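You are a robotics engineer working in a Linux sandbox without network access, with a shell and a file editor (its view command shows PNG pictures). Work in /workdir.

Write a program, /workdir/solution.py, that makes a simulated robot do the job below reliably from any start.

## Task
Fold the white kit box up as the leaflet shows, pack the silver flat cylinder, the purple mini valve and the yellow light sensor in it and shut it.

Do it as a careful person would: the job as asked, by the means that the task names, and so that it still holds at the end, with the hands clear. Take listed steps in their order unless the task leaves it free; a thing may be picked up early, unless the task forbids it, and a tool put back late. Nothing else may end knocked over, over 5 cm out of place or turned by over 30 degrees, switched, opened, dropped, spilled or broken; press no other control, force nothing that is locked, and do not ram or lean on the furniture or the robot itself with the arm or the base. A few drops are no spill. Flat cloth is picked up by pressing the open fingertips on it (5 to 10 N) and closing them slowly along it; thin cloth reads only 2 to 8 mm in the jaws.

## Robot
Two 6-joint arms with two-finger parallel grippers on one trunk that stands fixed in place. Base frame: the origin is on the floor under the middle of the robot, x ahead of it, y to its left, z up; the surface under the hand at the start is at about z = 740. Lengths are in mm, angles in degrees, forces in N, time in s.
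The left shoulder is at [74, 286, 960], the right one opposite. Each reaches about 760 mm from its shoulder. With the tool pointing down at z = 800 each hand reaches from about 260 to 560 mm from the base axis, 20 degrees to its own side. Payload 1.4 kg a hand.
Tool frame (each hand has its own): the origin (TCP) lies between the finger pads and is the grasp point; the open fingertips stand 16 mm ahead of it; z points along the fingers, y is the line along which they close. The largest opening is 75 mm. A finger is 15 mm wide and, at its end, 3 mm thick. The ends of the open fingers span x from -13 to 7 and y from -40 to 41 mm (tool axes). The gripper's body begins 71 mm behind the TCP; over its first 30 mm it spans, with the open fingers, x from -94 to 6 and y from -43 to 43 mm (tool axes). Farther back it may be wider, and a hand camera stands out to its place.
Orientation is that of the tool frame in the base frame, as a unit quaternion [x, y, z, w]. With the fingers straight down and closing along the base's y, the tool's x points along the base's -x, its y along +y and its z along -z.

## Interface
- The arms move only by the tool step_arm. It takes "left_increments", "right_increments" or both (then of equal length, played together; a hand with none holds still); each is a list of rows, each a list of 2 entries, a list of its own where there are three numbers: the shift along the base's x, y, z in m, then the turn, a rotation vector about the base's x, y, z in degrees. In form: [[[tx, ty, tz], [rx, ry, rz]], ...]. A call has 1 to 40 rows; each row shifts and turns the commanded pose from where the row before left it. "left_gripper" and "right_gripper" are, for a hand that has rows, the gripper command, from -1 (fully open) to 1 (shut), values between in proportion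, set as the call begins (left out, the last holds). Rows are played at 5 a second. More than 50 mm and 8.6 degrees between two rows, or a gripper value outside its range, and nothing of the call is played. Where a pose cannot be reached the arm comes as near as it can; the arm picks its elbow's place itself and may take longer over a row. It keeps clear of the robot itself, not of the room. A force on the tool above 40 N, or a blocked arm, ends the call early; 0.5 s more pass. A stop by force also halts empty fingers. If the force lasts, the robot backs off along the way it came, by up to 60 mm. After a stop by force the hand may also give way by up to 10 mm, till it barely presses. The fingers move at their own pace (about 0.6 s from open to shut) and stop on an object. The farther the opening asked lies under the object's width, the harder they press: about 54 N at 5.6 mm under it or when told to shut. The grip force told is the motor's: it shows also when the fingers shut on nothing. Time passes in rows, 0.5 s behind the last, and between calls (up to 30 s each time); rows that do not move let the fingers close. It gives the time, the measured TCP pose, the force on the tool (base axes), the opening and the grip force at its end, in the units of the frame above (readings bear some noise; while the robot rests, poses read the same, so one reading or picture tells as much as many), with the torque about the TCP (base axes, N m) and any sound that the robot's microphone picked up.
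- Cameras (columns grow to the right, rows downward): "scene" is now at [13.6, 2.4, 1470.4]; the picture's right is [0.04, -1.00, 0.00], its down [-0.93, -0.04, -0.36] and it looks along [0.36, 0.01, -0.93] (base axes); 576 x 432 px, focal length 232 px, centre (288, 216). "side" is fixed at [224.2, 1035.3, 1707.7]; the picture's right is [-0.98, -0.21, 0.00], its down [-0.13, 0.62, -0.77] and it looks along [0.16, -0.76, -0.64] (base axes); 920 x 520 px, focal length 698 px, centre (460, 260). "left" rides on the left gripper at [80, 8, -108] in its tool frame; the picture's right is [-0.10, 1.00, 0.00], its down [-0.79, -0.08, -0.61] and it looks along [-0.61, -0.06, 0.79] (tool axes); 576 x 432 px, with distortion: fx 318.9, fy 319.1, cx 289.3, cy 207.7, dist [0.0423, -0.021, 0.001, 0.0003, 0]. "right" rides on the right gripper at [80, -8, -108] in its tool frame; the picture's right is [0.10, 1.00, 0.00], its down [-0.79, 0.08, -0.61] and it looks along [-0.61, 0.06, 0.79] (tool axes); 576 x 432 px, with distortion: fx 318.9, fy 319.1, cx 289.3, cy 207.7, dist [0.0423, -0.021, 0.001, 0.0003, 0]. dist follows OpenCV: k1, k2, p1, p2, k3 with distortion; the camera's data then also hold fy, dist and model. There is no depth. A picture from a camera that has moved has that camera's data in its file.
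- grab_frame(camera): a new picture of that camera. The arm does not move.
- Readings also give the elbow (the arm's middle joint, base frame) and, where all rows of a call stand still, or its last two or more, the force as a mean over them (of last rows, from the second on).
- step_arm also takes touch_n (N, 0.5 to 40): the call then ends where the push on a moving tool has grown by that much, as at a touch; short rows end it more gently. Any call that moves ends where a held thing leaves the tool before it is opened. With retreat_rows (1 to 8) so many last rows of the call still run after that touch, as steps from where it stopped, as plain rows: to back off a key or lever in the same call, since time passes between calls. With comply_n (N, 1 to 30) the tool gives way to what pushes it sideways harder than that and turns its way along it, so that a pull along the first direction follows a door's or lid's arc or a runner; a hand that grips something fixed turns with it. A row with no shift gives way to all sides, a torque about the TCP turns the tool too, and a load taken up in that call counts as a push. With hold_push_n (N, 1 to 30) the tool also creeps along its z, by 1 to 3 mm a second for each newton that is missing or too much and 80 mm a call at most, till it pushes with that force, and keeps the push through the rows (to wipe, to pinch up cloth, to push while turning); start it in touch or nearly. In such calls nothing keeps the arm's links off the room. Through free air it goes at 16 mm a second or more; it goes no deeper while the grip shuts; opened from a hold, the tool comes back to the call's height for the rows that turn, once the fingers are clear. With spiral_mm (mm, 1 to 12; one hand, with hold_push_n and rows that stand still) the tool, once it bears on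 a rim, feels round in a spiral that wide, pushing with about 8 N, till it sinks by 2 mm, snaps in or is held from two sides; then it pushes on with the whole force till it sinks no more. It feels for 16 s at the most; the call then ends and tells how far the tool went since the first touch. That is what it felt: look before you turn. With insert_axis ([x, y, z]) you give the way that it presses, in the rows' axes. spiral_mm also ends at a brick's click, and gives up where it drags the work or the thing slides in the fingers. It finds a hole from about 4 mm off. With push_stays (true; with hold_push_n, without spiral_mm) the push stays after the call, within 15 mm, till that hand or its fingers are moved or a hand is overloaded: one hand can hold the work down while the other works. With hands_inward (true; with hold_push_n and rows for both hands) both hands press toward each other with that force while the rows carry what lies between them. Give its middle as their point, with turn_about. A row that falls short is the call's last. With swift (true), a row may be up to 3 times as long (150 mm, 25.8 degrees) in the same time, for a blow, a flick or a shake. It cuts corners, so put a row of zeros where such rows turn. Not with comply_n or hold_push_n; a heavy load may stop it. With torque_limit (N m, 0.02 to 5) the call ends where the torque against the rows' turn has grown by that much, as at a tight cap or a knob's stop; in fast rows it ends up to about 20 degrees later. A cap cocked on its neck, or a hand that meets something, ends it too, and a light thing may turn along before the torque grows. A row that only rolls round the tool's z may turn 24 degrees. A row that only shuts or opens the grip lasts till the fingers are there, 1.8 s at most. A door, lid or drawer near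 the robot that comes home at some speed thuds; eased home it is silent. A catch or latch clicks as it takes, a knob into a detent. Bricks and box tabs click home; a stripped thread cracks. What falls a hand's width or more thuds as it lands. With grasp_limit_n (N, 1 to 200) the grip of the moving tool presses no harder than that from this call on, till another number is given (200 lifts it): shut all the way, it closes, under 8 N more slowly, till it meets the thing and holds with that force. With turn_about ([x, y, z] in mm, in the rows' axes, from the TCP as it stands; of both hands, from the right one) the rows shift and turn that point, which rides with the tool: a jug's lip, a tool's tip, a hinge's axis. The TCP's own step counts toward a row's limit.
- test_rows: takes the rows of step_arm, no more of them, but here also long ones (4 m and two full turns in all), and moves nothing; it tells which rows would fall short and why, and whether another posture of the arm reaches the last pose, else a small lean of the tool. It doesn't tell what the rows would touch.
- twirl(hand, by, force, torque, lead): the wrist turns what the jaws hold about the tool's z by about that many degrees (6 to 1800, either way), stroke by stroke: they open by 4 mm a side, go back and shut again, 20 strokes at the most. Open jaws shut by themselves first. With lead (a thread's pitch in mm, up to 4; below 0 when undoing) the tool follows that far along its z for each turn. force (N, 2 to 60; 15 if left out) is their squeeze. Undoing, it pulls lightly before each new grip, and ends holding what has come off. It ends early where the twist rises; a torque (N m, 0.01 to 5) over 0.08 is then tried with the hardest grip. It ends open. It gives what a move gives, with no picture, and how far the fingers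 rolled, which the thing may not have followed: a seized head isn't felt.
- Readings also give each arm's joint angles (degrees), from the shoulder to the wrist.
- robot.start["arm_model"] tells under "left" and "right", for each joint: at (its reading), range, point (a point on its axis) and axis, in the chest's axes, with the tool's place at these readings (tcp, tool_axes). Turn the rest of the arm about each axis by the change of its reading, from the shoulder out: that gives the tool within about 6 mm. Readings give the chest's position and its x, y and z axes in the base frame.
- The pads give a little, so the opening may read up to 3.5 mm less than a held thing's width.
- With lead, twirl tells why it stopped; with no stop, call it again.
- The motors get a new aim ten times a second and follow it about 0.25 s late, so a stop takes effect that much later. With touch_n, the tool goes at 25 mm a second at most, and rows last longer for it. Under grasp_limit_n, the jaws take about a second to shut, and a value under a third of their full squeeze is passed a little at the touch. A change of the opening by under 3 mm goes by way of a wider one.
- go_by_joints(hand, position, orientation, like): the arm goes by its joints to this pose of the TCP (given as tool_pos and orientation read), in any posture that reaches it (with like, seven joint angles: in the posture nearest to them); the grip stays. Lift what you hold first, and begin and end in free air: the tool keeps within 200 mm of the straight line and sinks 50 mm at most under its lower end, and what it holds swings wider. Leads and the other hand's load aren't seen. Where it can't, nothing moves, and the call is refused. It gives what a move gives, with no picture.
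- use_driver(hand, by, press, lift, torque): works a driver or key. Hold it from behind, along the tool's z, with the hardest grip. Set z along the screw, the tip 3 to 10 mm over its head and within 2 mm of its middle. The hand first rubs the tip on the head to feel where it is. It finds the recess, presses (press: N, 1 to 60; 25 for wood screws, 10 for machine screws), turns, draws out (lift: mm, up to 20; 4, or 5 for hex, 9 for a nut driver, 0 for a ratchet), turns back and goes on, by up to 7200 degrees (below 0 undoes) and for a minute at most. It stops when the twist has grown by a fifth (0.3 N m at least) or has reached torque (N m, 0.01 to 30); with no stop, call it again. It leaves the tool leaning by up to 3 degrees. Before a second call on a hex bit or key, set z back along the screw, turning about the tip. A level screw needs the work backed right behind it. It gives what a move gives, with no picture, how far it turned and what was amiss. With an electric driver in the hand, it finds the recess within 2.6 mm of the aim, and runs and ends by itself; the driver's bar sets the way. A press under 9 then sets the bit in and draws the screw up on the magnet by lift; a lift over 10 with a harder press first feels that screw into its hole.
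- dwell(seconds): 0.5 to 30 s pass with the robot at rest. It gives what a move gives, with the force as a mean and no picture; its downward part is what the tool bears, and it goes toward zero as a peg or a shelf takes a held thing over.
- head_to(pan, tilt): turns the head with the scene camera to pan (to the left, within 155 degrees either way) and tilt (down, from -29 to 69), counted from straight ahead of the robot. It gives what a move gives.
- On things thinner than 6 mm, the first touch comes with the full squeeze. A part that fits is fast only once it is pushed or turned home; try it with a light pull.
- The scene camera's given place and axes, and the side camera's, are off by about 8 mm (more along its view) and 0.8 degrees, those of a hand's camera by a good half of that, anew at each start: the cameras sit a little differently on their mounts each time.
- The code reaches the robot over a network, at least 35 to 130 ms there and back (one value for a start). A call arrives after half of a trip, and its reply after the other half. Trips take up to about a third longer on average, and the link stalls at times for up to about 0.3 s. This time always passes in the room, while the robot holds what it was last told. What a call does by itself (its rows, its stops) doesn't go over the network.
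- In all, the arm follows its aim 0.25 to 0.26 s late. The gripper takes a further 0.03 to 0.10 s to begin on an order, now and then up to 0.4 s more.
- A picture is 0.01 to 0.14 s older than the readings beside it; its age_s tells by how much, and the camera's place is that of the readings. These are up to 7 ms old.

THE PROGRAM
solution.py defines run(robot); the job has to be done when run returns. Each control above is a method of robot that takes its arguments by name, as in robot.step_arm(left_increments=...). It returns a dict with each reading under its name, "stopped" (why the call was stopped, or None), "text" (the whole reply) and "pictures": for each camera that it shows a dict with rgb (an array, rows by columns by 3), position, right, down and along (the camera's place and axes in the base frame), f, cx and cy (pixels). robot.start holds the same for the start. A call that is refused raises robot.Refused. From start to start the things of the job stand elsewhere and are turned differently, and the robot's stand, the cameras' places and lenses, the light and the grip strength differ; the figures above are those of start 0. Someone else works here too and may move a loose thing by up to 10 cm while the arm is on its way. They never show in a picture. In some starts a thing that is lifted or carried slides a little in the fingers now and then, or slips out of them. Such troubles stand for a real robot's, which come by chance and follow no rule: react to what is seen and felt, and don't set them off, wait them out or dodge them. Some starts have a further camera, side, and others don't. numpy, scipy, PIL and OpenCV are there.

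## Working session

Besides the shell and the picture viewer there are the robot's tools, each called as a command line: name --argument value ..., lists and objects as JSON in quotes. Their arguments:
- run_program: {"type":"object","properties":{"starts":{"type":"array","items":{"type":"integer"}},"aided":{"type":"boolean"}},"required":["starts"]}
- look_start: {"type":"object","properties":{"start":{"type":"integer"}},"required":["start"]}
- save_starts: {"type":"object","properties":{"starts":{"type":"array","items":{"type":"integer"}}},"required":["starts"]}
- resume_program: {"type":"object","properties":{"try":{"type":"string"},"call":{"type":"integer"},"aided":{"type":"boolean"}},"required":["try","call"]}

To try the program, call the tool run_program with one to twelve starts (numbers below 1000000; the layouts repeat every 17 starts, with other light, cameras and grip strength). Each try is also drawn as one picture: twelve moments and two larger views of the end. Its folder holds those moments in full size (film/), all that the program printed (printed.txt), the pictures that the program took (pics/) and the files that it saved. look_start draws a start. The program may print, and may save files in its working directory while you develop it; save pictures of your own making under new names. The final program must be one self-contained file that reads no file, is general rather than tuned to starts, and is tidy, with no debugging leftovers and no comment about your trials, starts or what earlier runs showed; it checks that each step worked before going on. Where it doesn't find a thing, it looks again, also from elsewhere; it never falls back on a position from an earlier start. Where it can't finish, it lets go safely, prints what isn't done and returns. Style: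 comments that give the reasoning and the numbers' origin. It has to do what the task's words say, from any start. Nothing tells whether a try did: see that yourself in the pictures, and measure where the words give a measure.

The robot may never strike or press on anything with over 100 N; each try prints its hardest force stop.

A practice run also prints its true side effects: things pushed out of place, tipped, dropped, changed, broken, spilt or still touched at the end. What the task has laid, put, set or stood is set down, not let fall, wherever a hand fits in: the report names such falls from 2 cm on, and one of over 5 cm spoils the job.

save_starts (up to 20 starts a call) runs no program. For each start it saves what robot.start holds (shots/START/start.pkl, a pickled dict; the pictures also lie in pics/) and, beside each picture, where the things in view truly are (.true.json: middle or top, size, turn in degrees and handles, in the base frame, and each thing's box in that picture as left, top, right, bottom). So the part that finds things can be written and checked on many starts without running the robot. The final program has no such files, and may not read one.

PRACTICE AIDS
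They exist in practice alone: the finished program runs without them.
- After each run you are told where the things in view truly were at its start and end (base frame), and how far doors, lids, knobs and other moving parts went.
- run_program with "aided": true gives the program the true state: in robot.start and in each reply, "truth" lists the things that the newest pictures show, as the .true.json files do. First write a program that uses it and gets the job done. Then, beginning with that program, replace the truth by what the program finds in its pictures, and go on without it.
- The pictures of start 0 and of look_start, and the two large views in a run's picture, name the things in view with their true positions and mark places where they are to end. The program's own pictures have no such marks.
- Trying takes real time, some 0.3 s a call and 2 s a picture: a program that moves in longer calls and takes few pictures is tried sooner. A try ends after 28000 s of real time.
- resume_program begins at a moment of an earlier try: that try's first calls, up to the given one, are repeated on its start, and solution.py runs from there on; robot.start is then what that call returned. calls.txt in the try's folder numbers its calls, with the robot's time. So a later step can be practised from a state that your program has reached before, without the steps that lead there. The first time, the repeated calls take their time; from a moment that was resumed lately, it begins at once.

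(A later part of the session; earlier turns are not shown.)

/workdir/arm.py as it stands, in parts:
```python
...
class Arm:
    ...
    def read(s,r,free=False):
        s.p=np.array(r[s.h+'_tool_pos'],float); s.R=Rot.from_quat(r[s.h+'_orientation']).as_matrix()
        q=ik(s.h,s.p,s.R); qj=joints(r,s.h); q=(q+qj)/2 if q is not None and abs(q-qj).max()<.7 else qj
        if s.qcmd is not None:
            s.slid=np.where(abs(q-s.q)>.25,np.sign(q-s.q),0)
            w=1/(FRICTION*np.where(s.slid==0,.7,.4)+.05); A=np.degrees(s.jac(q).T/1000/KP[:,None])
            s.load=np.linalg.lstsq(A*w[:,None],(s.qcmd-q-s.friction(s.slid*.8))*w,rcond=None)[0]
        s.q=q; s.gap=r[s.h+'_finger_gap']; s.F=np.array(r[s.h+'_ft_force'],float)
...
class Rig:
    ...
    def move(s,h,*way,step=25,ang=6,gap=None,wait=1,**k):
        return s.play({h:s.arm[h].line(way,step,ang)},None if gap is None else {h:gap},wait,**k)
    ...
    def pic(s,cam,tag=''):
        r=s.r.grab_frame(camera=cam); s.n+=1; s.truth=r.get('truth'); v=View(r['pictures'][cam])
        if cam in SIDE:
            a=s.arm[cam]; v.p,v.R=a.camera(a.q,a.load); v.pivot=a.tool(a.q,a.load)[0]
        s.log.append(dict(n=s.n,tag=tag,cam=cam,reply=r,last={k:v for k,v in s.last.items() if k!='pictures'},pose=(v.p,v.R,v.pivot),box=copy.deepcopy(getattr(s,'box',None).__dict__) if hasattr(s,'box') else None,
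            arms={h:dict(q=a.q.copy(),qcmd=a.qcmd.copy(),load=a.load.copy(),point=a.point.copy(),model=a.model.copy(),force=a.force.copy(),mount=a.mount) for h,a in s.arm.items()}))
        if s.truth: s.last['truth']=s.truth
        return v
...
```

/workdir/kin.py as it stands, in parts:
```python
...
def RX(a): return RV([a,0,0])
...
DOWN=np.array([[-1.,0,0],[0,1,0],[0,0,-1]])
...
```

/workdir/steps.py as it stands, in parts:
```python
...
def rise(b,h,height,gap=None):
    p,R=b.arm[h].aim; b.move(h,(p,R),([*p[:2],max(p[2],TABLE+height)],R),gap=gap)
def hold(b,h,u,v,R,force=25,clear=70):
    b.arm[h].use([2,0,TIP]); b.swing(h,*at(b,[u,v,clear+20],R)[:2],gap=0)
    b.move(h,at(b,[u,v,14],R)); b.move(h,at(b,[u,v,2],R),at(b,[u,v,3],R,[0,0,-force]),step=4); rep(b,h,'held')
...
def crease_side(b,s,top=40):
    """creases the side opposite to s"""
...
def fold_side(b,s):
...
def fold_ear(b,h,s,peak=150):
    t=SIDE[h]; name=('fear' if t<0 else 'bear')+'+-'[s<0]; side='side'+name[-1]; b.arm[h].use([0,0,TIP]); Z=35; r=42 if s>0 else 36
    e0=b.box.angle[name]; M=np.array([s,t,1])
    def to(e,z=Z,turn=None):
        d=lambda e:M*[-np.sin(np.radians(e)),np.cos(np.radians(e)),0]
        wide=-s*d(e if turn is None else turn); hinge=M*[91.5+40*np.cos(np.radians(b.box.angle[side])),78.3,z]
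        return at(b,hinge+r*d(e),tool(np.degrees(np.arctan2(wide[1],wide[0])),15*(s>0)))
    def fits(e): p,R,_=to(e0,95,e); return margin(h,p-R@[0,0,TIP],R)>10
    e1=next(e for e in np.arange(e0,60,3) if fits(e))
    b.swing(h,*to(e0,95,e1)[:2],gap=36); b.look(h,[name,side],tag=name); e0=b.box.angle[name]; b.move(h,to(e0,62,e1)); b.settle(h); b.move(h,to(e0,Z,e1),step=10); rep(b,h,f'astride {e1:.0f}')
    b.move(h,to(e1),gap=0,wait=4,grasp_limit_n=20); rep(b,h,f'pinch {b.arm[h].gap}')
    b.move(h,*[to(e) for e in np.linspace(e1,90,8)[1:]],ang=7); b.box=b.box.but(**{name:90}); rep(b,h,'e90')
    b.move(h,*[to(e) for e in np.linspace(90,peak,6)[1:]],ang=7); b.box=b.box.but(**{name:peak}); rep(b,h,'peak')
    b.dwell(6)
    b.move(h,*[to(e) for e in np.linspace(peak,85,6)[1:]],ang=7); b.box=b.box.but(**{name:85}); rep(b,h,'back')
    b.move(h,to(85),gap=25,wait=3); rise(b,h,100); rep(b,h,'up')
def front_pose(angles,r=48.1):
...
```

resume_program --try "035_start9" --call 101 --aided true

```text
start 9: the program ran to its end; ended at 387 s after 47 calls; force stops 0; side effects: kit box front is still touched; kit box right back ear is still touched; picture: runs/036_start9/film.png
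truly, at the start (base frame, mm): white kit box middle [349.0, -75.0, 741.0], turned 2.0 degrees; silver flat cylinder middle [301.0, 320.0, 749.0], turned -109.0 degrees; white kit box inside top [349.0, -74.0, 743.0], turned 2.0 degrees; purple mini valve middle [376.0, -560.0, 749.0], turned -61.0 degrees; yellow light sensor middle [538.0, -286.0, 749.0], turned 55.0 degrees; white kit box inner wall middle [354.0, -235.0, 741.0], turned to 0.0 degrees (shut 90.0, open 0.0); white kit box left back ear middle [230.0, 26.0, 741.0], turned to 0.0 degrees (shut 90.0, open 0.0); white kit box wall top middle [353.0, -209.0, 741.0], turned to -0.0 degrees (shut 90.0, open 0.0); white kit box front wall middle [352.0, -181.0, 741.0], turned to -0.0 degrees (shut 90.0, open 0.0); white kit box back wall middle [346.0, 30.0, 741.0], turned to -0.0 degrees (shut 90.0, open 0.0); white kit box left lid wing middle [237.0, 131.0, 741.0], turned to 0.0 degrees (shut 90.0, open 0.0); white kit box left side middle [233.0, -79.0, 741.0], turned to 0.0 degrees (shut 90.0, open 0.0); white kit box left front ear middle [237.0, -186.0, 741.0], turned to -0.0 degrees (shut 90.0, open 0.0); white kit box lid middle [343.0, 131.0, 741.0], turned to 0.0 degrees (shut 90.0, open 0.0); white kit box right front ear middle [468.0, -179.0, 741.0], turned to -0.0 degrees (shut 90.0, open 0.0); white kit box right back ear middle [461.0, 33.0, 741.0], turned to 0.0 degrees (shut 90.0, open 0.0)
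truly, at the end (base frame, mm): white kit box middle [369.0, -82.0, 741.0], turned 2.0 degrees; silver flat cylinder middle [301.0, 320.0, 749.0], turned -109.0 degrees; white kit box inside top [369.0, -80.0, 743.0], turned 2.0 degrees; yellow light sensor middle [538.0, -286.0, 749.0], turned 55.0 degrees; white kit box right back ear middle [431.0, -1.0, 766.0], turned to 89.3 degrees (shut 90.0, open 0.0); white kit box front wall middle [372.0, -187.0, 741.0], turned to -0.1 degrees (shut 90.0, open 0.0); white kit box wall top middle [373.0, -215.0, 741.0], turned to 0.4 degrees (shut 90.0, open 0.0); white kit box left front ear middle [308.0, -164.0, 767.0], turned to 86.3 degrees (shut 90.0, open 0.0); white kit box inner wall middle [374.0, -242.0, 742.0], turned to -0.0 degrees (shut 90.0, open 0.0); white kit box back wall middle [365.0, 24.0, 741.0], turned to 0.0 degrees (shut 90.0, open 0.0); white kit box right side middle [461.0, -78.0, 766.0], turned to 88.7 degrees (shut 90.0, open 0.0); white kit box right front ear middle [434.0, -160.0, 766.0], turned to 84.4 degrees (shut 90.0, open 0.0); white kit box left side middle [276.0, -85.0, 766.0], turned to 87.9 degrees (shut 90.0, open 0.0); white kit box lid middle [361.0, 125.0, 742.0], turned to -0.0 degrees (shut 90.0, open 0.0); white kit box left back ear middle [266.0, 19.0, 765.0], turned to -13.4 degrees (shut 90.0, open 0.0); white kit box right lid wing middle [467.0, 131.0, 742.0], turned to 1.2 degrees (shut 90.0, open 0.0)
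truly, parts that move: white kit box inner wall turns from 90 (shut) to 0 (open) degrees: 0 at the start, 0 to 0 on the way, -0 at the end; white kit box left back ear turns from 90 (shut) to 0 (open) degrees: 0 at the start, -28.8 to 1.3 on the way, -13.4 at the end; white kit box wall top turns from 90 (shut) to 0 (open) degrees: -0 at the start, -0 to 0.4 on the way, 0.4 at the end; white kit box front wall turns from 90 (shut) to 0 (open) degrees: -0 at the start, -0.1 to 1.6 on the way, -0.1 at the end; white kit box back wall turns from 90 (shut) to 0 (open) degrees: -0 at the start, -0 to 11.4 on the way, 0 at the end; white kit box left lid wing turns from 90 (shut) to 0 (open) degrees: 0 at the start, 0 to 4.2 on the way, 1.2 at the end; white kit box left side turns from 90 (shut) to 0 (open) degrees: 0 at the start, -0.1 to 146.9 on the way, 87.9 at the end; white kit box left front ear turns from 90 (shut) to 0 (open) degrees: -0 at the start, -28.9 to 150.4 on the way, 86.3 at the end
```

```bash
cd /workdir && ./lg
```

```text
108 held [-34 105 4] F[0 0 -15] box [369, -81, 741] 2.0 bear+=-12 bear-=-13 fear-=-14 side-=88 wing+=1 wing-=1
110 right look 109 136 d [-0.6 -0.1 1.1] [0.2 -0.1 0.3] {'fear-': -12, 'side-': 87}
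115 astride -3 [-104 -115 33] F[0 1 -1] 
116 pinch 12 [-94 -116 34] F[0 1 -1] fear-=-10
117 e90 [-56 -81 34] F[0 1 -1] fear+=-11 fear-=90 side-=90
118 peak [-72 -50 35] F[-1 1 1] box [369, -81, 742] 2.0 fear-=150
120 back [-55 -84 34] F[0 1 0] box [369, -81, 741] 2.0 fear-=86
122 up [-57 -84 100] F[0 0 0] side-=88
124 right look 99 413 d [0.8 -2.3 -1.3] [-0.4 -0. 0.3] {'fear+': -12, 'side+': 87}
126 astride -12 [103 -120 35] F[0 0 -1] side+=87
127 pinch 2 [102 -121 32] F[0 0 0] fear+=-13 side+=89
128 e90 [52 -80 33] F[-1 0 1] box [369, -81, 742] 2.0 fear+=88 side+=90
129 peak [71 -45 33] F[0 0 0] fear+=148 side+=89
131 back [52 -85 34] F[0 0 0] box [369, -82, 742] 2.0 fear+=85 side+=90
133 up [52 -84 98] F[0 0 2] box [369, -82, 741] 2.0 fear+=84 side+=87
139 held [-36 -110 3] F[0 0 -16] 
141 left look 111 288 d [1.4 -0.5 0.4] [0. -0.2 -0.5] {'bear+': -11, 'side+': 79}
145 astride -12 [108 120 37] F[0 0 -1] bear+=-11
146 pinch 15 [107 120 34] F[0 0 -1] 
147 e90 [49 78 36] F[1 0 -2] bear+=89 side+=89
END AssertionError(('unreachable', 'left', array([459.8, -44.2, 782.8]), None))
```

```bash
cd /workdir
python3 - <<'P'
s=open('steps.py').read()
s=s.replace("def to(e,z=Z,turn=None):","def to(e,z=Z,turn=None):").replace(",15*(s>0)))",",(z-Z)/5*(s>0)))").replace("gap=0,wait=4,grasp","gap=0,wait=7,grasp").replace("b.move(h,to(85),gap=25,wait=3); rise(b,h,100)","b.move(h,to(85),gap=25,wait=3); b.move(h,to(85,60),to(85,100))")
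open('steps.py','w').write(s)
P
cp e.py e_ears.py; cat > e.py <<'E'
def main(b):
    b.pic('side'); rise(b,'left',80)
    crease_side(b,1); crease_side(b,-1); b.pic('side')
    hold(b,'left',-15,45,RX(-30)@DOWN)
    fold_side(b,1); fold_side(b,-1); b.pic('side')
E
tail -n +2 e_ears.py >> e.py; ./mk 028 held 2>/dev/null
for p in "360 -78" "360 -55" "360 -35" "372 -55" "385 -55"; do echo "== $p"; python3 dry.py $p 0 | awk '$0~/END/{print} {for(i=1;i<NF;i++) if($i=="joint" && $(i+1)+0<10 || $i=="arms" && $(i+1)+0<25) {printf "%d:%s %s %s; ",NR,$1,$i,$(i+1)}} END{print ""}'; done
```

```text
== 360 -78
6:top joint 8; 8:held arms 18; 29:astride joint 9; 
== 360 -55
6:top joint 8; 8:held arms 19; 29:astride joint 9; 
== 360 -35
6:top joint 7; 8:held arms 18; 9:over arms 24; 
== 372 -55
2:over joint 8; 6:top joint 5; 7:off joint 8; 8:held arms 17; 
== 385 -55
END ('unreachable', 'right', array([512.3, -74.8, 839.4]), None)
```

```bash
cd /workdir && (echo "def main(b):"; tail -n +5 e_ears.py) > e.py && cat e.py && ./mk 036 133; python3 dry.py | grep -E '!|END|time'
```

```text
def main(b):
    rise(b,'left',100); b.swing('left',*at(b,[0,200,130],tool(-30,10))[:2]); b.pic('side')
    hold(b,'right',-30,-108,RX(25)@DOWN,15)
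    for s in(1,-1): fold_ear(b,'left',s)
    rise(b,'right',100); b.swing('right',*at(b,[0,-190,130],RX(30)@DOWN)[:2]); b.pic('side')
    hold(b,'left',0,62,tool(-90,34))
    lift_front(b); raise_front(b); b.pic('side'); roll_front(b); b.pic('side'); b.pic('right')
time 142runs/036_start9
```

resume_program --try "036_start9" --call 133 --aided true

```text
start 9: the program ran to its end; ended at 508 s after 67 calls; force stops 0; side effects: kit box is still touched; picture: runs/037_start9/film.png
truly, at the start (base frame, mm): white kit box middle [349.0, -75.0, 741.0], turned 2.0 degrees; silver flat cylinder middle [301.0, 320.0, 749.0], turned -109.0 degrees; white kit box inside top [349.0, -74.0, 743.0], turned 2.0 degrees; purple mini valve middle [376.0, -560.0, 749.0], turned -61.0 degrees; yellow light sensor middle [538.0, -286.0, 749.0], turned 55.0 degrees; white kit box inner wall middle [354.0, -235.0, 741.0], turned to 0.0 degrees (shut 90.0, open 0.0); white kit box left back ear middle [230.0, 26.0, 741.0], turned to 0.0 degrees (shut 90.0, open 0.0); white kit box wall top middle [353.0, -209.0, 741.0], turned to -0.0 degrees (shut 90.0, open 0.0); white kit box front wall middle [352.0, -181.0, 741.0], turned to -0.0 degrees (shut 90.0, open 0.0); white kit box back wall middle [346.0, 30.0, 741.0], turned to -0.0 degrees (shut 90.0, open 0.0); white kit box left lid wing middle [237.0, 131.0, 741.0], turned to 0.0 degrees (shut 90.0, open 0.0); white kit box left side middle [233.0, -79.0, 741.0], turned to 0.0 degrees (shut 90.0, open 0.0); white kit box left front ear middle [237.0, -186.0, 741.0], turned to -0.0 degrees (shut 90.0, open 0.0); white kit box lid middle [343.0, 131.0, 741.0], turned to 0.0 degrees (shut 90.0, open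 0.0); white kit box right front ear middle [468.0, -179.0, 741.0], turned to -0.0 degrees (shut 90.0, open 0.0); white kit box right back ear middle [461.0, 33.0, 741.0], turned to 0.0 degrees (shut 90.0, open 0.0)
truly, at the end (base frame, mm): white kit box middle [369.0, -82.0, 741.0], turned 2.0 degrees; silver flat cylinder middle [301.0, 320.0, 749.0], turned -109.0 degrees; white kit box inside top [369.0, -80.0, 743.0], turned 2.0 degrees; purple mini valve middle [376.0, -560.0, 749.0], turned -61.0 degrees; yellow light sensor middle [538.0, -286.0, 749.0], turned 55.0 degrees; white kit box back wall middle [366.0, 24.0, 742.0], turned to 0.7 degrees (shut 90.0, open 0.0); white kit box inner wall middle [372.0, -173.0, 802.0], turned to 29.1 degrees (shut 90.0, open 0.0); white kit box left back ear middle [301.0, -4.0, 766.0], turned to 85.9 degrees (shut 90.0, open 0.0); white kit box right back ear middle [433.0, 6.0, 767.0], turned to 74.3 degrees (shut 90.0, open 0.0); white kit box wall top middle [373.0, -192.0, 783.0], turned to 56.6 degrees (shut 90.0, open 0.0); white kit box front wall middle [372.0, -178.0, 761.0], turned to 52.2 degrees (shut 90.0, open 0.0); white kit box left front ear middle [309.0, -163.0, 766.0], turned to 88.6 degrees (shut 90.0, open 0.0); white kit box left side middle [277.0, -85.0, 766.0], turned to 88.2 degrees (shut 90.0, open 0.0); white kit box right side middle [462.0, -79.0, 766.0], turned to 87.2 degrees (shut 90.0, open 0.0); white kit box right front ear middle [435.0, -159.0, 767.0], turned to 87.5 degrees (shut 90.0, open 0.0); white kit box lid middle [362.0, 124.0, 742.0], turned to -0.7 degrees (shut 90.0, open 0.0)
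truly, parts that move: white kit box inner wall turns from 90 (shut) to 0 (open) degrees: 0 at the start, -0.1 to 60.3 on the way, 29.1 at the end; white kit box left back ear turns from 90 (shut) to 0 (open) degrees: 0 at the start, -13.4 to 150.1 on the way, 85.9 at the end; white kit box wall top turns from 90 (shut) to 0 (open) degrees: -0 at the start, -0 to 98.5 on the way, 56.6 at the end; white kit box front wall turns from 90 (shut) to 0 (open) degrees: -0 at the start, -0.1 to 90.6 on the way, 52.2 at the end; white kit box back wall turns from 90 (shut) to 0 (open) degrees: -0 at the start, -0.9 to 0.7 on the way, 0.7 at the end; white kit box left lid wing turns from 90 (shut) to 0 (open) degrees: 0 at the start, 0 to 1.2 on the way, 1.1 at the end; white kit box left side turns from 90 (shut) to 0 (open) degrees: 0 at the start, 0 to 90.4 on the way, 88.2 at the end; white kit box left front ear turns from 90 (shut) to 0 (open) degrees: -0 at the start, -13.5 to 150.4 on the way, 88.6 at the end
```

```bash
cd /workdir && ./lg
```

```text
139 held [-33 -110 4] F[0 0 -16] box [369, -82, 741] 2.0 bear-=-13 fear+=84 fear-=86 side+=87 side-=88 wing-=1
141 left look 125 295 d [1.5 -0.7 0.7] [0. -0.2 -0.5] {'bear+': -12, 'side+': 79}
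143 astride -12 [107 118 37] F[0 0 -1] bear+=-11 wing+=1
144 pinch 2 [106 120 36] F[0 -1 2] bear+=-12 side+=88
145 e90 [50 77 38] F[1 0 -1] bear+=88 side+=90
146 peak [71 38 37] F[1 1 0] bear+=149
148 back [52 79 38] F[0 0 -5] bear+=85 side+=89
150 up [52 86 89] F[0 0 5] box [369, -82, 742] 2.0 bear+=74 side+=87
152 left look 119 262 d [-1.2 1.5 0.6] [-0.1 0. -0.2] {'bear-': -14, 'side-': 88}
155 astride 33 [-103 115 33] F[0 0 0] 
156 pinch 2 [-72 107 34] F[0 0 0] bear-=33 side-=89
157 e90 [-56 78 33] F[0 0 0] bear-=89
158 peak [-74 46 33] F[-1 0 -1] box [369, -82, 741] 2.0 bear-=150 side-=88
160 back [-55 80 33] F[0 0 0] box [369, -81, 741] 2.0 bear-=86 side-=89
162 up [-58 82 97] F[0 0 2] side-=88
168 held [-2 64 3] F[0 0 -25] box [369, -82, 741] 2.0 
170 right look 95 322 d [-5.4 -0.4 -1.7] [-0.1 -0.1 -0.1] 
174 over [-9 -195 21] F[1 -1 2] 
175 down [-7 -195 2] F[0 0 -3] 
176 push [-7 -183 3] F[0 7 0] 
177 w10 [-7 -181 21] F[0 8 0] front=5 inner=5 top=5
178 w45 [-8 -152 72] F[0 5 -1] front=33 inner=12 top=13
180 off [-9 -194 34] F[0 0 0] front=12 inner=1
181 under [-13 -179 9] F[0 0 0] 
182 w60 [-12 -115 84] F[1 0 4] fear+=86 fear-=87 front=63 inner=6 side+=86 top=8
183 w90 [-12 -73 91] F[0 2 -1] fear+=90 fear-=90 front=90 inner=7
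184 t90 [-12 -39 50] F[0 0 -3] fear+=95 inner=13 side+=88 side-=89 top=81
185 held [-11 -40 50] F[0 0 -7] inner=10 top=84
186 back [-11 -139 70] F[0 0 -5] fear+=88 fear-=89 front=42 side+=87 side-=88 top=43
190 behind [-12 -126 82] F[0 0 0] top=44
191 w90 [-11 -47 71] F[0 1 -2] fear+=89 front=87 inner=4 top=64
192 level [-12 -39 45] F[0 -1 -4] fear+=91 fear-=90 front=89 inner=9 side+=89 side-=89 top=92
193 g46 46 [-11 -83 39] F[0 3 -6] fear+=93 fear-=93 front=91 inner=10 side+=90 side-=90 top=96
194 g36 36 [-11 -84 32] F[0 4 -9] inner=24 top=98
195 g22 22 [-11 -84 31] F[0 4 -12] fear+=92 fear-=92 inner=47
196 g0 17 [-11 -81 30] F[0 3 -15] fear+=91 fear-=91 front=90 inner=60 top=97
197 open [-9 -74 22] F[0 -2 -4] fear+=90 fear-=90 front=88 inner=49 top=95
198 up [-11 -84 99] F[0 0 1] fear+=88 fear-=89 front=52 inner=29 side+=87 side-=88 top=57
```

```bash
cd /workdir && ls && cat mk lg && wc -l *.py
```

```text
__pycache__
arm.py
calib_outline.py
cam.py
common.py
crop.py
dev.py
dry.py
e.py
e_ears.py
errfit.py
errfit2.py
kin.py
last
lg
meet.py
meetfit.py
meetfit2.py
mk
model.py
mont.py
old
pics
runs
shots
solution.py
start0
steps.py
t.py
v
vis.py
#!/bin/bash
# mk [run_number checkpoint_name]: build solution.py for an experiment
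cd /workdir
( cat kin.py vis.py
if [ -n "$1" ]; then echo "RESUME='$(base64 -w0 runs/$1*/ck_$2.pkl)'"; grep "CHECKPOINT $2 " runs/$1*/log.txt >&2; ls -d runs/$1* >&2; else echo "RESUME=None"; fi
cat arm.py common.py steps.py e.py ) > solution.py; python3 -m py_compile solution.py
#!/bin/bash
# lg [run]: the log, with the box state shown only where it changed
python3 - "$@" <<'P'
import sys,glob,re
d=sorted(glob.glob('/workdir/runs/'+(sys.argv[1] if len(sys.argv)>1 else '')+'*'))[-1]
t=re.sub(r'\[ +','[',re.sub(' +',' ',open(d+'/log.txt').read().replace('.0,',',').replace('.0]',']')))
old={}; box=None
for l in t.split('\n'):
    m=re.match(r'(.*) (box .*?\] \S+)(.*)',l)
    if m:
        new=dict(re.findall(r'(\S+)=(\S+)',m[3])); ch=[f'{k}={v}' for k,v in new.items() if old.get(k)!=v]; old.update(new)
        l=re.sub(r'(-?\d+)\.\d*',lambda x:str(round(float(x[0]))),m[1]).replace(' ]',']').replace(' load ',' F')+(' '+m[2] if m[2]!=box else '')+' '+' '.join(ch); box=m[2]
    print(l)
P
   200 arm.py
    68 calib_outline.py
    11 cam.py
    14 common.py
    12 crop.py
     9 dev.py
    66 dry.py
     7 e.py
    10 e_ears.py
    25 errfit.py
    68 errfit2.py
    46 kin.py
    18 meet.py
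    21 meetfit.py
    14 meetfit2.py
    17 model.py
    16 mont.py
   471 solution.py
    95 steps.py
    10 t.py
   108 vis.py
  1306 total
```

```bash
cd /workdir && cat kin.py arm.py
```

```text
import numpy as np, cv2, pickle
from scipy.spatial.transform import Rotation as Rot
np.set_printoptions(precision=1,suppress=True,linewidth=200)
def RV(v): return Rot.from_rotvec(np.radians(np.asarray(v,float))).as_matrix()
def RX(a): return RV([a,0,0])
def RY(a): return RV([0,a,0])
def RZ(a): return RV([0,0,a])
def rotvec(R): return np.degrees(Rot.from_matrix(R).as_rotvec())
DOWN=np.array([[-1.,0,0],[0,1,0],[0,0,-1]])
SIDE={'left':1,'right':-1}
LIM=np.array([[-148,173],[-88,118],[2,175],[-88,88],[2,178],[-118,118]],float)
def ik(h,p,R):
    s=SIDE[h]; x,z=R[:,0],R[:,2]
    W=np.asarray(p,float)-44*x-166.3*z-[60,300*s,960]
    az=np.arctan2(W[1],W[0]); e=np.array([np.cos(az),np.sin(az),0]); n=np.array([-e[1],e[0],0])
    pitch=np.arctan2(-z[2],z@e)
    yaw=np.arcsin(np.clip(z@n,-1,1))
    r=W@e-20-74*np.cos(pitch); hgt=W[2]+74*np.sin(pitch)
    a,b=264.,np.hypot(245,60); d=np.hypot(r,hgt)
    c=(a*a+b*b-d*d)/(2*a*b)
    if abs(c)>1: return None
    inner=np.arccos(c); up=np.arctan2(hgt,r)+np.arccos((a*a+d*d-b*b)/(2*a*d))
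    q2=90-np.degrees(up)
    fore=np.degrees(up-(np.pi-inner))-np.degrees(np.arctan2(60,245))
    q3=90-fore-q2
    q4=np.degrees(pitch)+fore
    x0=-(e*np.sin(pitch)+np.array([0,0,1])*np.cos(pitch))
    roll=np.degrees(np.arctan2(np.cross(x0,x)@z,x0@x))
    return np.array([-s*np.degrees(az),q2,q3,q4,90+s*np.degrees(yaw),-s*roll])
def margin(h,p,R):
    q=ik(h,p,R)
    if q is None: return -99.
    m=np.minimum(q-LIM[:,0],LIM[:,1]-q); m[2]=min(m[2],q[2]-20)
    return m.min()
def tool(az,tilt=0,roll=0):
    """z leans by tilt toward azimuth az; roll 0 has the camera on the near/lower side"""
    return RZ(az)@RY(-tilt)@DOWN@RZ(roll)
def azim(h,p): return np.degrees(np.arctan2(p[1]-300*SIDE[h],p[0]-60))
def fk(h,q):
    """TCP, tool axes and the Jacobian (mm and radians) at joint angles q in degrees"""
    s=SIDE[h]; R=np.eye(3); p=np.array([60.,300*s,960]); ax=[];pt=[]
    for a,ang,off in (([0,0,-s],q[0],[20,0,0]),([0,1,0],q[1],[0,0,264]),([0,1,0],q[2]-90,[245,0,60]),([0,1,0],q[3],[74,0,0]),([0,0,s],q[4]-90,[0,0,0]),([-s,0,0],q[5],[166.3,0,-44])):
        ax.append(R@a); pt.append(p); R=R@RV(np.array(a)*ang); p=p+R@off
    ax=np.array(ax); pt=np.array(pt)
    return p,R@np.array([[0,0,1],[0,1,0],[-1,0,0.]]),np.vstack([np.cross(ax,p-pt).T,ax.T])
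def joints(last,h): return np.delete(np.array(last[h+'_joint angles'],float),2)
KP=np.array([80,80,80,10,10,10.]); FRICTION=np.array([.25,1.25,.75,.55,.55,.55]); TIP=16.
GIVE=np.array([.06,.025,.045,.22,.23,.08]); PLAY=np.array([.155,-.07,.19,.2,.21,.05]); LEAN=RY(-.78)
def steps(n,ease):
    return (np.r_[np.arange(1,n),n-.45,n-.15,n] if ease else np.arange(1,n+1))/n
class Arm:
    def __init__(s,hand,start):
        s.h=hand; s.point=np.array([0,0,TIP]); s.sights=[]; s.tips=None
        s.model=np.zeros(15); s.base=np.array([60,300*SIDE[hand],960.])
        s.lead=np.array([-FRICTION,FRICTION]); s.trim=np.zeros(6)
        s.way=np.zeros(6); s.q=None; s.load=np.zeros(3); s.qcmd=None
        s.read(start); s.resync()
        v=View(start['pictures'][hand]); s.mount=(np.array([80,8*SIDE[hand],-108.]),s.R.T@v.R)
    def read(s,r,free=False):
        s.p=np.array(r[s.h+'_tool_pos'],float); s.R=Rot.from_quat(r[s.h+'_orientation']).as_matrix()
        q=ik(s.h,s.p,s.R); qj=joints(r,s.h); q=(q+qj)/2 if q is not None and abs(q-qj).max()<.7 else qj
        if s.qcmd is not None:
            s.slid=np.where(abs(q-s.q)>.25,np.sign(q-s.q),0)
            w=1/(FRICTION*np.where(s.slid==0,.7,.4)+.05); A=np.degrees(s.jac(q).T/1000/KP[:,None])
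            s.load=np.linalg.lstsq(A*w[:,None],(s.qcmd-q-s.friction(s.slid*.8))*w,rcond=None)[0]
        s.q=q; s.gap=r[s.h+'_finger_gap']; s.F=np.array(r[s.h+'_ft_force'],float)
    def friction(s,way): return s.lead.mean(0)+way*(s.lead[1]-s.lead[0])/2
    def resync(s):
        s.cmd=(s.p,s.R); s.qcmd=s.q.copy(); s.qdes=s.q.copy(); s.way[:]=0; s.trim[:]=0; s.force=np.zeros(3); s.load=np.zeros(3); s.aim=s.tip()
    def use(s,point):
        s.aim=(s.aim[0]+s.aim[1]@(np.asarray(point,float)-s.point),s.aim[1]); s.point=np.array(point,float)
    def jac(s,q):
        p,R,J=fk(s.h,q); return J[:3]+np.cross(J[3:].T,R@s.point).T
    def bend(s,q,F,model):
        p,R,J=fk(s.h,q); at=lambda point:J[:3]+np.cross(J[3:].T,R@point).T
        torque=(14*at([-40,-4*SIDE[s.h],-110])[2]+at(s.point).T@F)/1000
        fore=4*np.sin(np.radians(q[1]+q[2])); torque[1:3]-=[5*np.sin(np.radians(q[1]))+fore,fore]
        return model[:6]-GIVE*torque-PLAY*np.tanh(torque/.28)
    def tool(s,q,F=np.zeros(3),model=None):
        m=s.model if model is None else model; p,R,_=fk(s.h,q+s.bend(q,F,m))
        return s.base+m[6:9]+LEAN@(p-s.base),LEAN@R
    def camera(s,q,F=np.zeros(3),model=None):
        m=s.model if model is None else model; p,R=s.tool(q,F,m)
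        return p+R@(s.mount[0]+m[9:12]),R@RV(m[12:])@s.mount[1]
    def tip(s):
        p,R=s.tool(s.q,s.load); return p+R@s.point,R
    def solve(s,p,R,F=np.zeros(3)):
        p,R=s.base+LEAN.T@(p-R@s.point-s.base-s.model[6:9]),LEAN.T@R; q=ik(s.h,p,R)
        assert q is not None and margin(s.h,p,R)>0,('unreachable',s.h,p,q)
        return q-s.bend(q-s.model[:6],F,s.model)
    def command(s,q,force):
        step=(q-s.qdes)/.2; s.trim*=np.clip(1-abs(step)/10,0,1); s.way=np.clip(s.way+step,-1,1); s.qdes=q; s.force=force
        return q+s.friction(s.way)+s.trim+np.degrees(s.jac(q).T@force/1000/KP)
    def nudge(s):
        """one more command for the joints that came to rest off their aim in free air"""
        err=s.qdes-s.q; off=abs(err)*np.maximum(np.linalg.norm(s.jac(s.q),axis=0),120)/57.3>.7
        again=off&(np.sign(err)==np.sign(s.way))&(abs(s.way)>.9)
        s.trim=np.where(again,s.trim+err,np.where(off,0,s.trim)); s.way=np.where(off,np.sign(err),s.way)
        return [s.command(s.qdes,s.force)]
    def line(s,way,step=25,ang=6):
        """joint commands along straight lines through way: (tip, axes[, force])"""
        out=[]
        for w in way:
            p,R=np.asarray(w[0],float),w[1]; F=np.asarray(w[2],float) if len(w)>2 else np.zeros(3)
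            p0,R0=s.aim; F0=s.force; rv=rotvec(R@R0.T)
            n=int(max(1,np.ceil(np.linalg.norm(p-p0)/step),np.ceil(np.linalg.norm(rv)/ang),np.ceil(np.linalg.norm(F-F0)/4)))
            for t in steps(n,w is way[-1] and np.linalg.norm(p-p0)/n>8): out.append(s.command(s.solve(p0+t*(p-p0),RV(t*rv)@R0,F0+t*(F-F0)),F0+t*(F-F0)))
            s.aim=(p,R)
        return out
    def swing(s,p,R):
        q0,q1=s.qdes,s.solve(np.asarray(p,float),R); n=int(max(1,np.ceil((abs(q1-q0)/[4,4,5,7,7,7]).max())))
        s.aim=(np.asarray(p,float),R)
        return [s.command(q0+t*(q1-q0),np.zeros(3)) for t in steps(n,True)]
    def rows(s,qs):
        rows=[]
        for q in qs:
            p,R,_=fk(s.h,q); d,w=p-s.cmd[0],rotvec(R@s.cmd[1].T)
            n=int(max(1,np.ceil(np.linalg.norm(d)/48),np.ceil(np.linalg.norm(w)/8.4)))
            rows+=[[(d/n/1000).tolist(),(w/n).tolist()]]*n; s.cmd=(p,R); s.qcmd=q
        return rows
    def misfit(s,model,box):
        """how badly a model explains the fingertips' pixels and the camera places found from the blank"""
        out=[(model-np.eye(15)[6]*4*model[3])/[.8,.4,.6,3,3,3,4,4,4,6,4,7,.5,.5,.5]]
        for q,p,R,weight in s.sights:
            cp,cR=s.camera(q,model=model); tp,tR=s.tool(q,model=model)
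            Q=(box.R.T@cR)@R.T
            out.append(weight@np.r_[box.R.T@(tp-box.p)-(p+R@cR.T@(tp-cp)),rotvec(Q)])
        if s.tips is not None:
            view,pixels=s.tips; view.p,view.R=s.mount[0]+model[9:12],RV(model[12:])@s.mount[1]
            out.append((view.project(FINGER_ENDS)-pixels).ravel()/.4)
        return np.hstack(out)
FINGER_ENDS=np.array([[4.6,38.7,TIP],[4.6,-38.7,TIP]])
def finger_ends(view,grey):
    """pixels of the open fingers' ends; view is placed in the tool's frame"""
    out=[]
    for end in FINGER_ENDS:
        x=view.project(end); d=x-view.project(end*[1,1.03,.4]); d/=np.linalg.norm(d); n=np.array([-d[1],d[0]])
        a=np.arange(-60,45,.25); b=np.arange(-55,55,.25); X=x+a[:,None,None]*d+b[None,:,None]*n
        g=map_coordinates(grey,[X[...,1],X[...,0]],order=1); parts,_=label(g<(np.percentile(g,3)+np.median(g))/2)
        finger=parts==np.bincount(parts[0][parts[0]>0]).argmax(); i=np.nonzero(finger.sum(1)>=12)[0][-1]
        out.append(x+a[i]*d+b[finger[i-8]].mean()*n)
    return np.array(out)
STILL=[[0,0,0],[0,0,0]]
class Stop(Exception): pass
class Rig:
    def __init__(s,robot):
        s.r=robot; s.last=robot.start; s.arm={h:Arm(h,robot.start) for h in SIDE}; s.n=0; s.log=[]; s.moves=[]
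    def play(s,plans,grip=None,wait=1,**k):
        rows={h:s.arm[h].rows(q) for h,q in plans.items()}; n=max(len(r) for r in rows.values())+wait
        for h in rows: rows[h]+=[STILL]*(n-len(rows[h]))
        for h,g in (grip or {}).items(): k[h+'_gripper']=1-g/37.5
        for i in range(0,n,40):
            s.last=s.r.step_arm(**{h+'_increments':r[i:i+40] for h,r in rows.items()},**k); s.n+=1
            for a in s.arm.values(): a.read(s.last)
            for h in rows: a=s.arm[h]; s.moves.append((s.n,h,a.qcmd.copy(),a.q.copy(),a.qdes.copy(),a.way.copy(),a.force.copy(),a.F.copy()))
            if s.last['stopped'] or 'out of reach' in s.last['text'] or 'fell short' in s.last['text']:
                print('STOP',s.extra())
                for h in (s.arm if s.last['stopped'] else rows): s.arm[h].resync()
                raise Stop()
        if s.extra(): print('   note',s.extra())
        return True
    def extra(s):
        known=('stops so far','time','left_','right_','chest','head pan','left joints allow','right joints allow')
        return [l[:250] for l in s.last['text'].split('\n') if not l.startswith(known)] or ''
    def move(s,h,*way,step=25,ang=6,gap=None,wait=1,**k):
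        return s.play({h:s.arm[h].line(way,step,ang)},None if gap is None else {h:gap},wait,**k)
    def swing(s,h,p,R,gap=None,wait=1): return s.play({h:s.arm[h].swing(p,R)},None if gap is None else {h:gap},wait)
    def settle(s,h,within=1.8,tries=3):
        a=s.arm[h]
        for _ in range(tries):
            if np.linalg.norm(a.tip()[0]-a.aim[0])<within: return
            s.play({h:a.nudge()})
    def insist(s,h,within=4,most=10,tries=3):
        """the soft arm stops short of its aim against a load: add the push that is missing"""
        a=s.arm[h]
        for _ in range(tries):
            lag=a.aim[0]-a.tip()[0]
            if np.linalg.norm(lag)<within: return True
            force=a.load+lag/np.linalg.norm(lag)*.7
            if np.linalg.norm(force)>most: return False
            s.move(h,(*a.aim,force))
        return np.linalg.norm(a.aim[0]-a.tip()[0])<within
    def dwell(s,seconds):
        s.last=s.r.dwell(seconds=seconds); s.n+=1
        for a in s.arm.values(): a.read(s.last)
    def say(s,h,tag=''):
        a=s.arm[h]; p,R=a.tip(); print(s.n,h[0],tag,'tip',p,'err',p-a.aim[0],rotvec(R@a.aim[1].T),'load',a.load,'gap',a.gap)
    def pic(s,cam,tag=''):
        r=s.r.grab_frame(camera=cam); s.n+=1; s.truth=r.get('truth'); v=View(r['pictures'][cam])
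        if cam in SIDE:
            a=s.arm[cam]; v.p,v.R=a.camera(a.q,a.load); v.pivot=a.tool(a.q,a.load)[0]
        s.log.append(dict(n=s.n,tag=tag,cam=cam,reply=r,last={k:v for k,v in s.last.items() if k!='pictures'},pose=(v.p,v.R,v.pivot),box=copy.deepcopy(getattr(s,'box',None).__dict__) if hasattr(s,'box') else None,
            arms={h:dict(q=a.q.copy(),qcmd=a.qcmd.copy(),load=a.load.copy(),point=a.point.copy(),model=a.model.copy(),force=a.force.copy(),mount=a.mount) for h,a in s.arm.items()}))
        if s.truth: s.last['truth']=s.truth
        return v
    def sight(s,h):
        """one picture of the flat blank for the arm's calibration"""
        a=s.arm[h]; v=s.pic(h,'calib'); first=not a.sights
        starts=[(0,0),(4,0),(-4,0),(0,4),(0,-4)] if first else [(0,0)]
        b=max((v.fit(s.box.moved(np.r_[0,0,0,x,y,0],v.pivot),(30,20,14,10,6,4,3),[20,20,20,5,5,5]) for x,y in starts),key=lambda b:b.hits)
        print(s.n,h,'sight',b.hits,b.total,b.p-s.box.p,rotvec(b.R@s.box.R.T))
        if b.hits>70 and b.hits>.4*b.total:
            T=np.kron(np.eye(2),b.R.T); cov=T@b.cov@T.T+np.diag(np.r_[[.5]*3,[.12]*3]**2)
            a.sights.append((a.q.copy(),b.R.T@(v.p-b.p),b.R.T@v.R,np.linalg.inv(np.linalg.cholesky(cov))))
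        grey=v.rgb.max(2).astype(np.float32); a.grey=np.maximum(getattr(a,'grey',0),grey)
        v=copy.copy(v); v.p,v.R=a.mount; a.tips=(v,finger_ends(v,a.grey))
        s.calibrate()
    def calibrate(s):
        arms=list(s.arm.values()); x0=np.r_[s.box.p[:2],s.box.yaw]
        def f(z): return np.hstack([a.misfit(m,Box(*z[:3])) for a,m in zip(arms,z[3:].reshape(2,-1))]+[(z[:3]-s.rough)/[10,10,1.5]])
        r=least_squares(f,np.hstack([x0]+[a.model for a in arms]),loss='soft_l1',f_scale=2,max_nfev=8); s.box=Box(*r.x[:3])
        for a,m in zip(arms,r.x[3:].reshape(2,-1)):
            a.model=m; p,R=a.tool(a.qdes,a.force); a.aim=(p+R@a.point,R)
        s.chi=(r.fun**2).sum()
    def save(s): pickle.dump((s.log,s.moves),open('log.pkl','wb'))
    def look(s,h,hinges=(),tag=''):
        v=s.pic(h,tag); b=v.fit(s.box,(14,8,5,3),[6,6,1.5,.3,.3,2]+[8]*len(hinges),hinges)
        print(s.n,h,'look',b.hits,b.total,'d',b.p-s.box.p,rotvec(b.R@s.box.R.T),{k:round(b.angle[k]) for k in hinges} or '')
        if b.hits>40: s.box=Box(*b.p[:2],b.yaw).but(**b.angle)
    def mark(s,name,quiet=False):
        for a in s.arm.values(): a.grey=0; a.tips=None
        d={k:v for k,v in s.__dict__.items() if k not in('r','log','moves','last','arm','box')}
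        d['arm']={h:a.__dict__ for h,a in s.arm.items()}; d['box']=s.box.__dict__
        pickle.dump(d,open(f'ck_{name}.pkl','wb')); quiet or print('CHECKPOINT',name,s.n)
def boxpose(b):
    t={x['name']:x for x in b.last['truth']}['white kit box']; return t['centre'][0],t['centre'][1],t['yaw']
TRUE={'back wall':'back','lid':'lid','lid flap':'flap','front wall':'front','wall top':'top','inner wall':'inner'}
for _k,_s in(('right','+'),('left','-')): TRUE.update({_k+' side':'side'+_s,_k+' front ear':'fear'+_s,_k+' back ear':'bear'+_s,_k+' lid wing':'wing'+_s})
def ang(b): return {TRUE[t['name'][14:]]:t['now'] for t in b.last['truth'] if 'now' in t}
def state(b,m=.9):
    t={x['name']:x for x in b.last['truth']}.get('white kit box',{})
    return f"box {t.get('centre')} {t.get('yaw')} {t.get('tilt') or ''} "+' '.join(f'{k}={v:.0f}' for k,v in sorted(ang(b).items()) if abs(v)>m)
_f=open('log.txt','w')
def print(*a): _f.write(' '.join(str(x) for x in a)+'\n'); _f.flush()
def run(robot):
    if RESUME:
        import base64
        d=pickle.loads(base64.b64decode(RESUME)); b=Rig.__new__(Rig); b.__dict__=d; b.r=robot; b.log=[]; b.moves=[]; b.last=robot.start
        for h in SIDE: a=Arm.__new__(Arm); a.__dict__=d['arm'][h]; b.arm[h]=a
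        x=Box(0,0,0); x.__dict__=d['box']; b.box=x
    else: b=Rig(robot)
    try: main(b)
    except (Stop,AssertionError) as e: print('END',repr(e)); b.pic('side')
    except Exception:
        import traceback; print(traceback.format_exc())
    finally: b.save()
```

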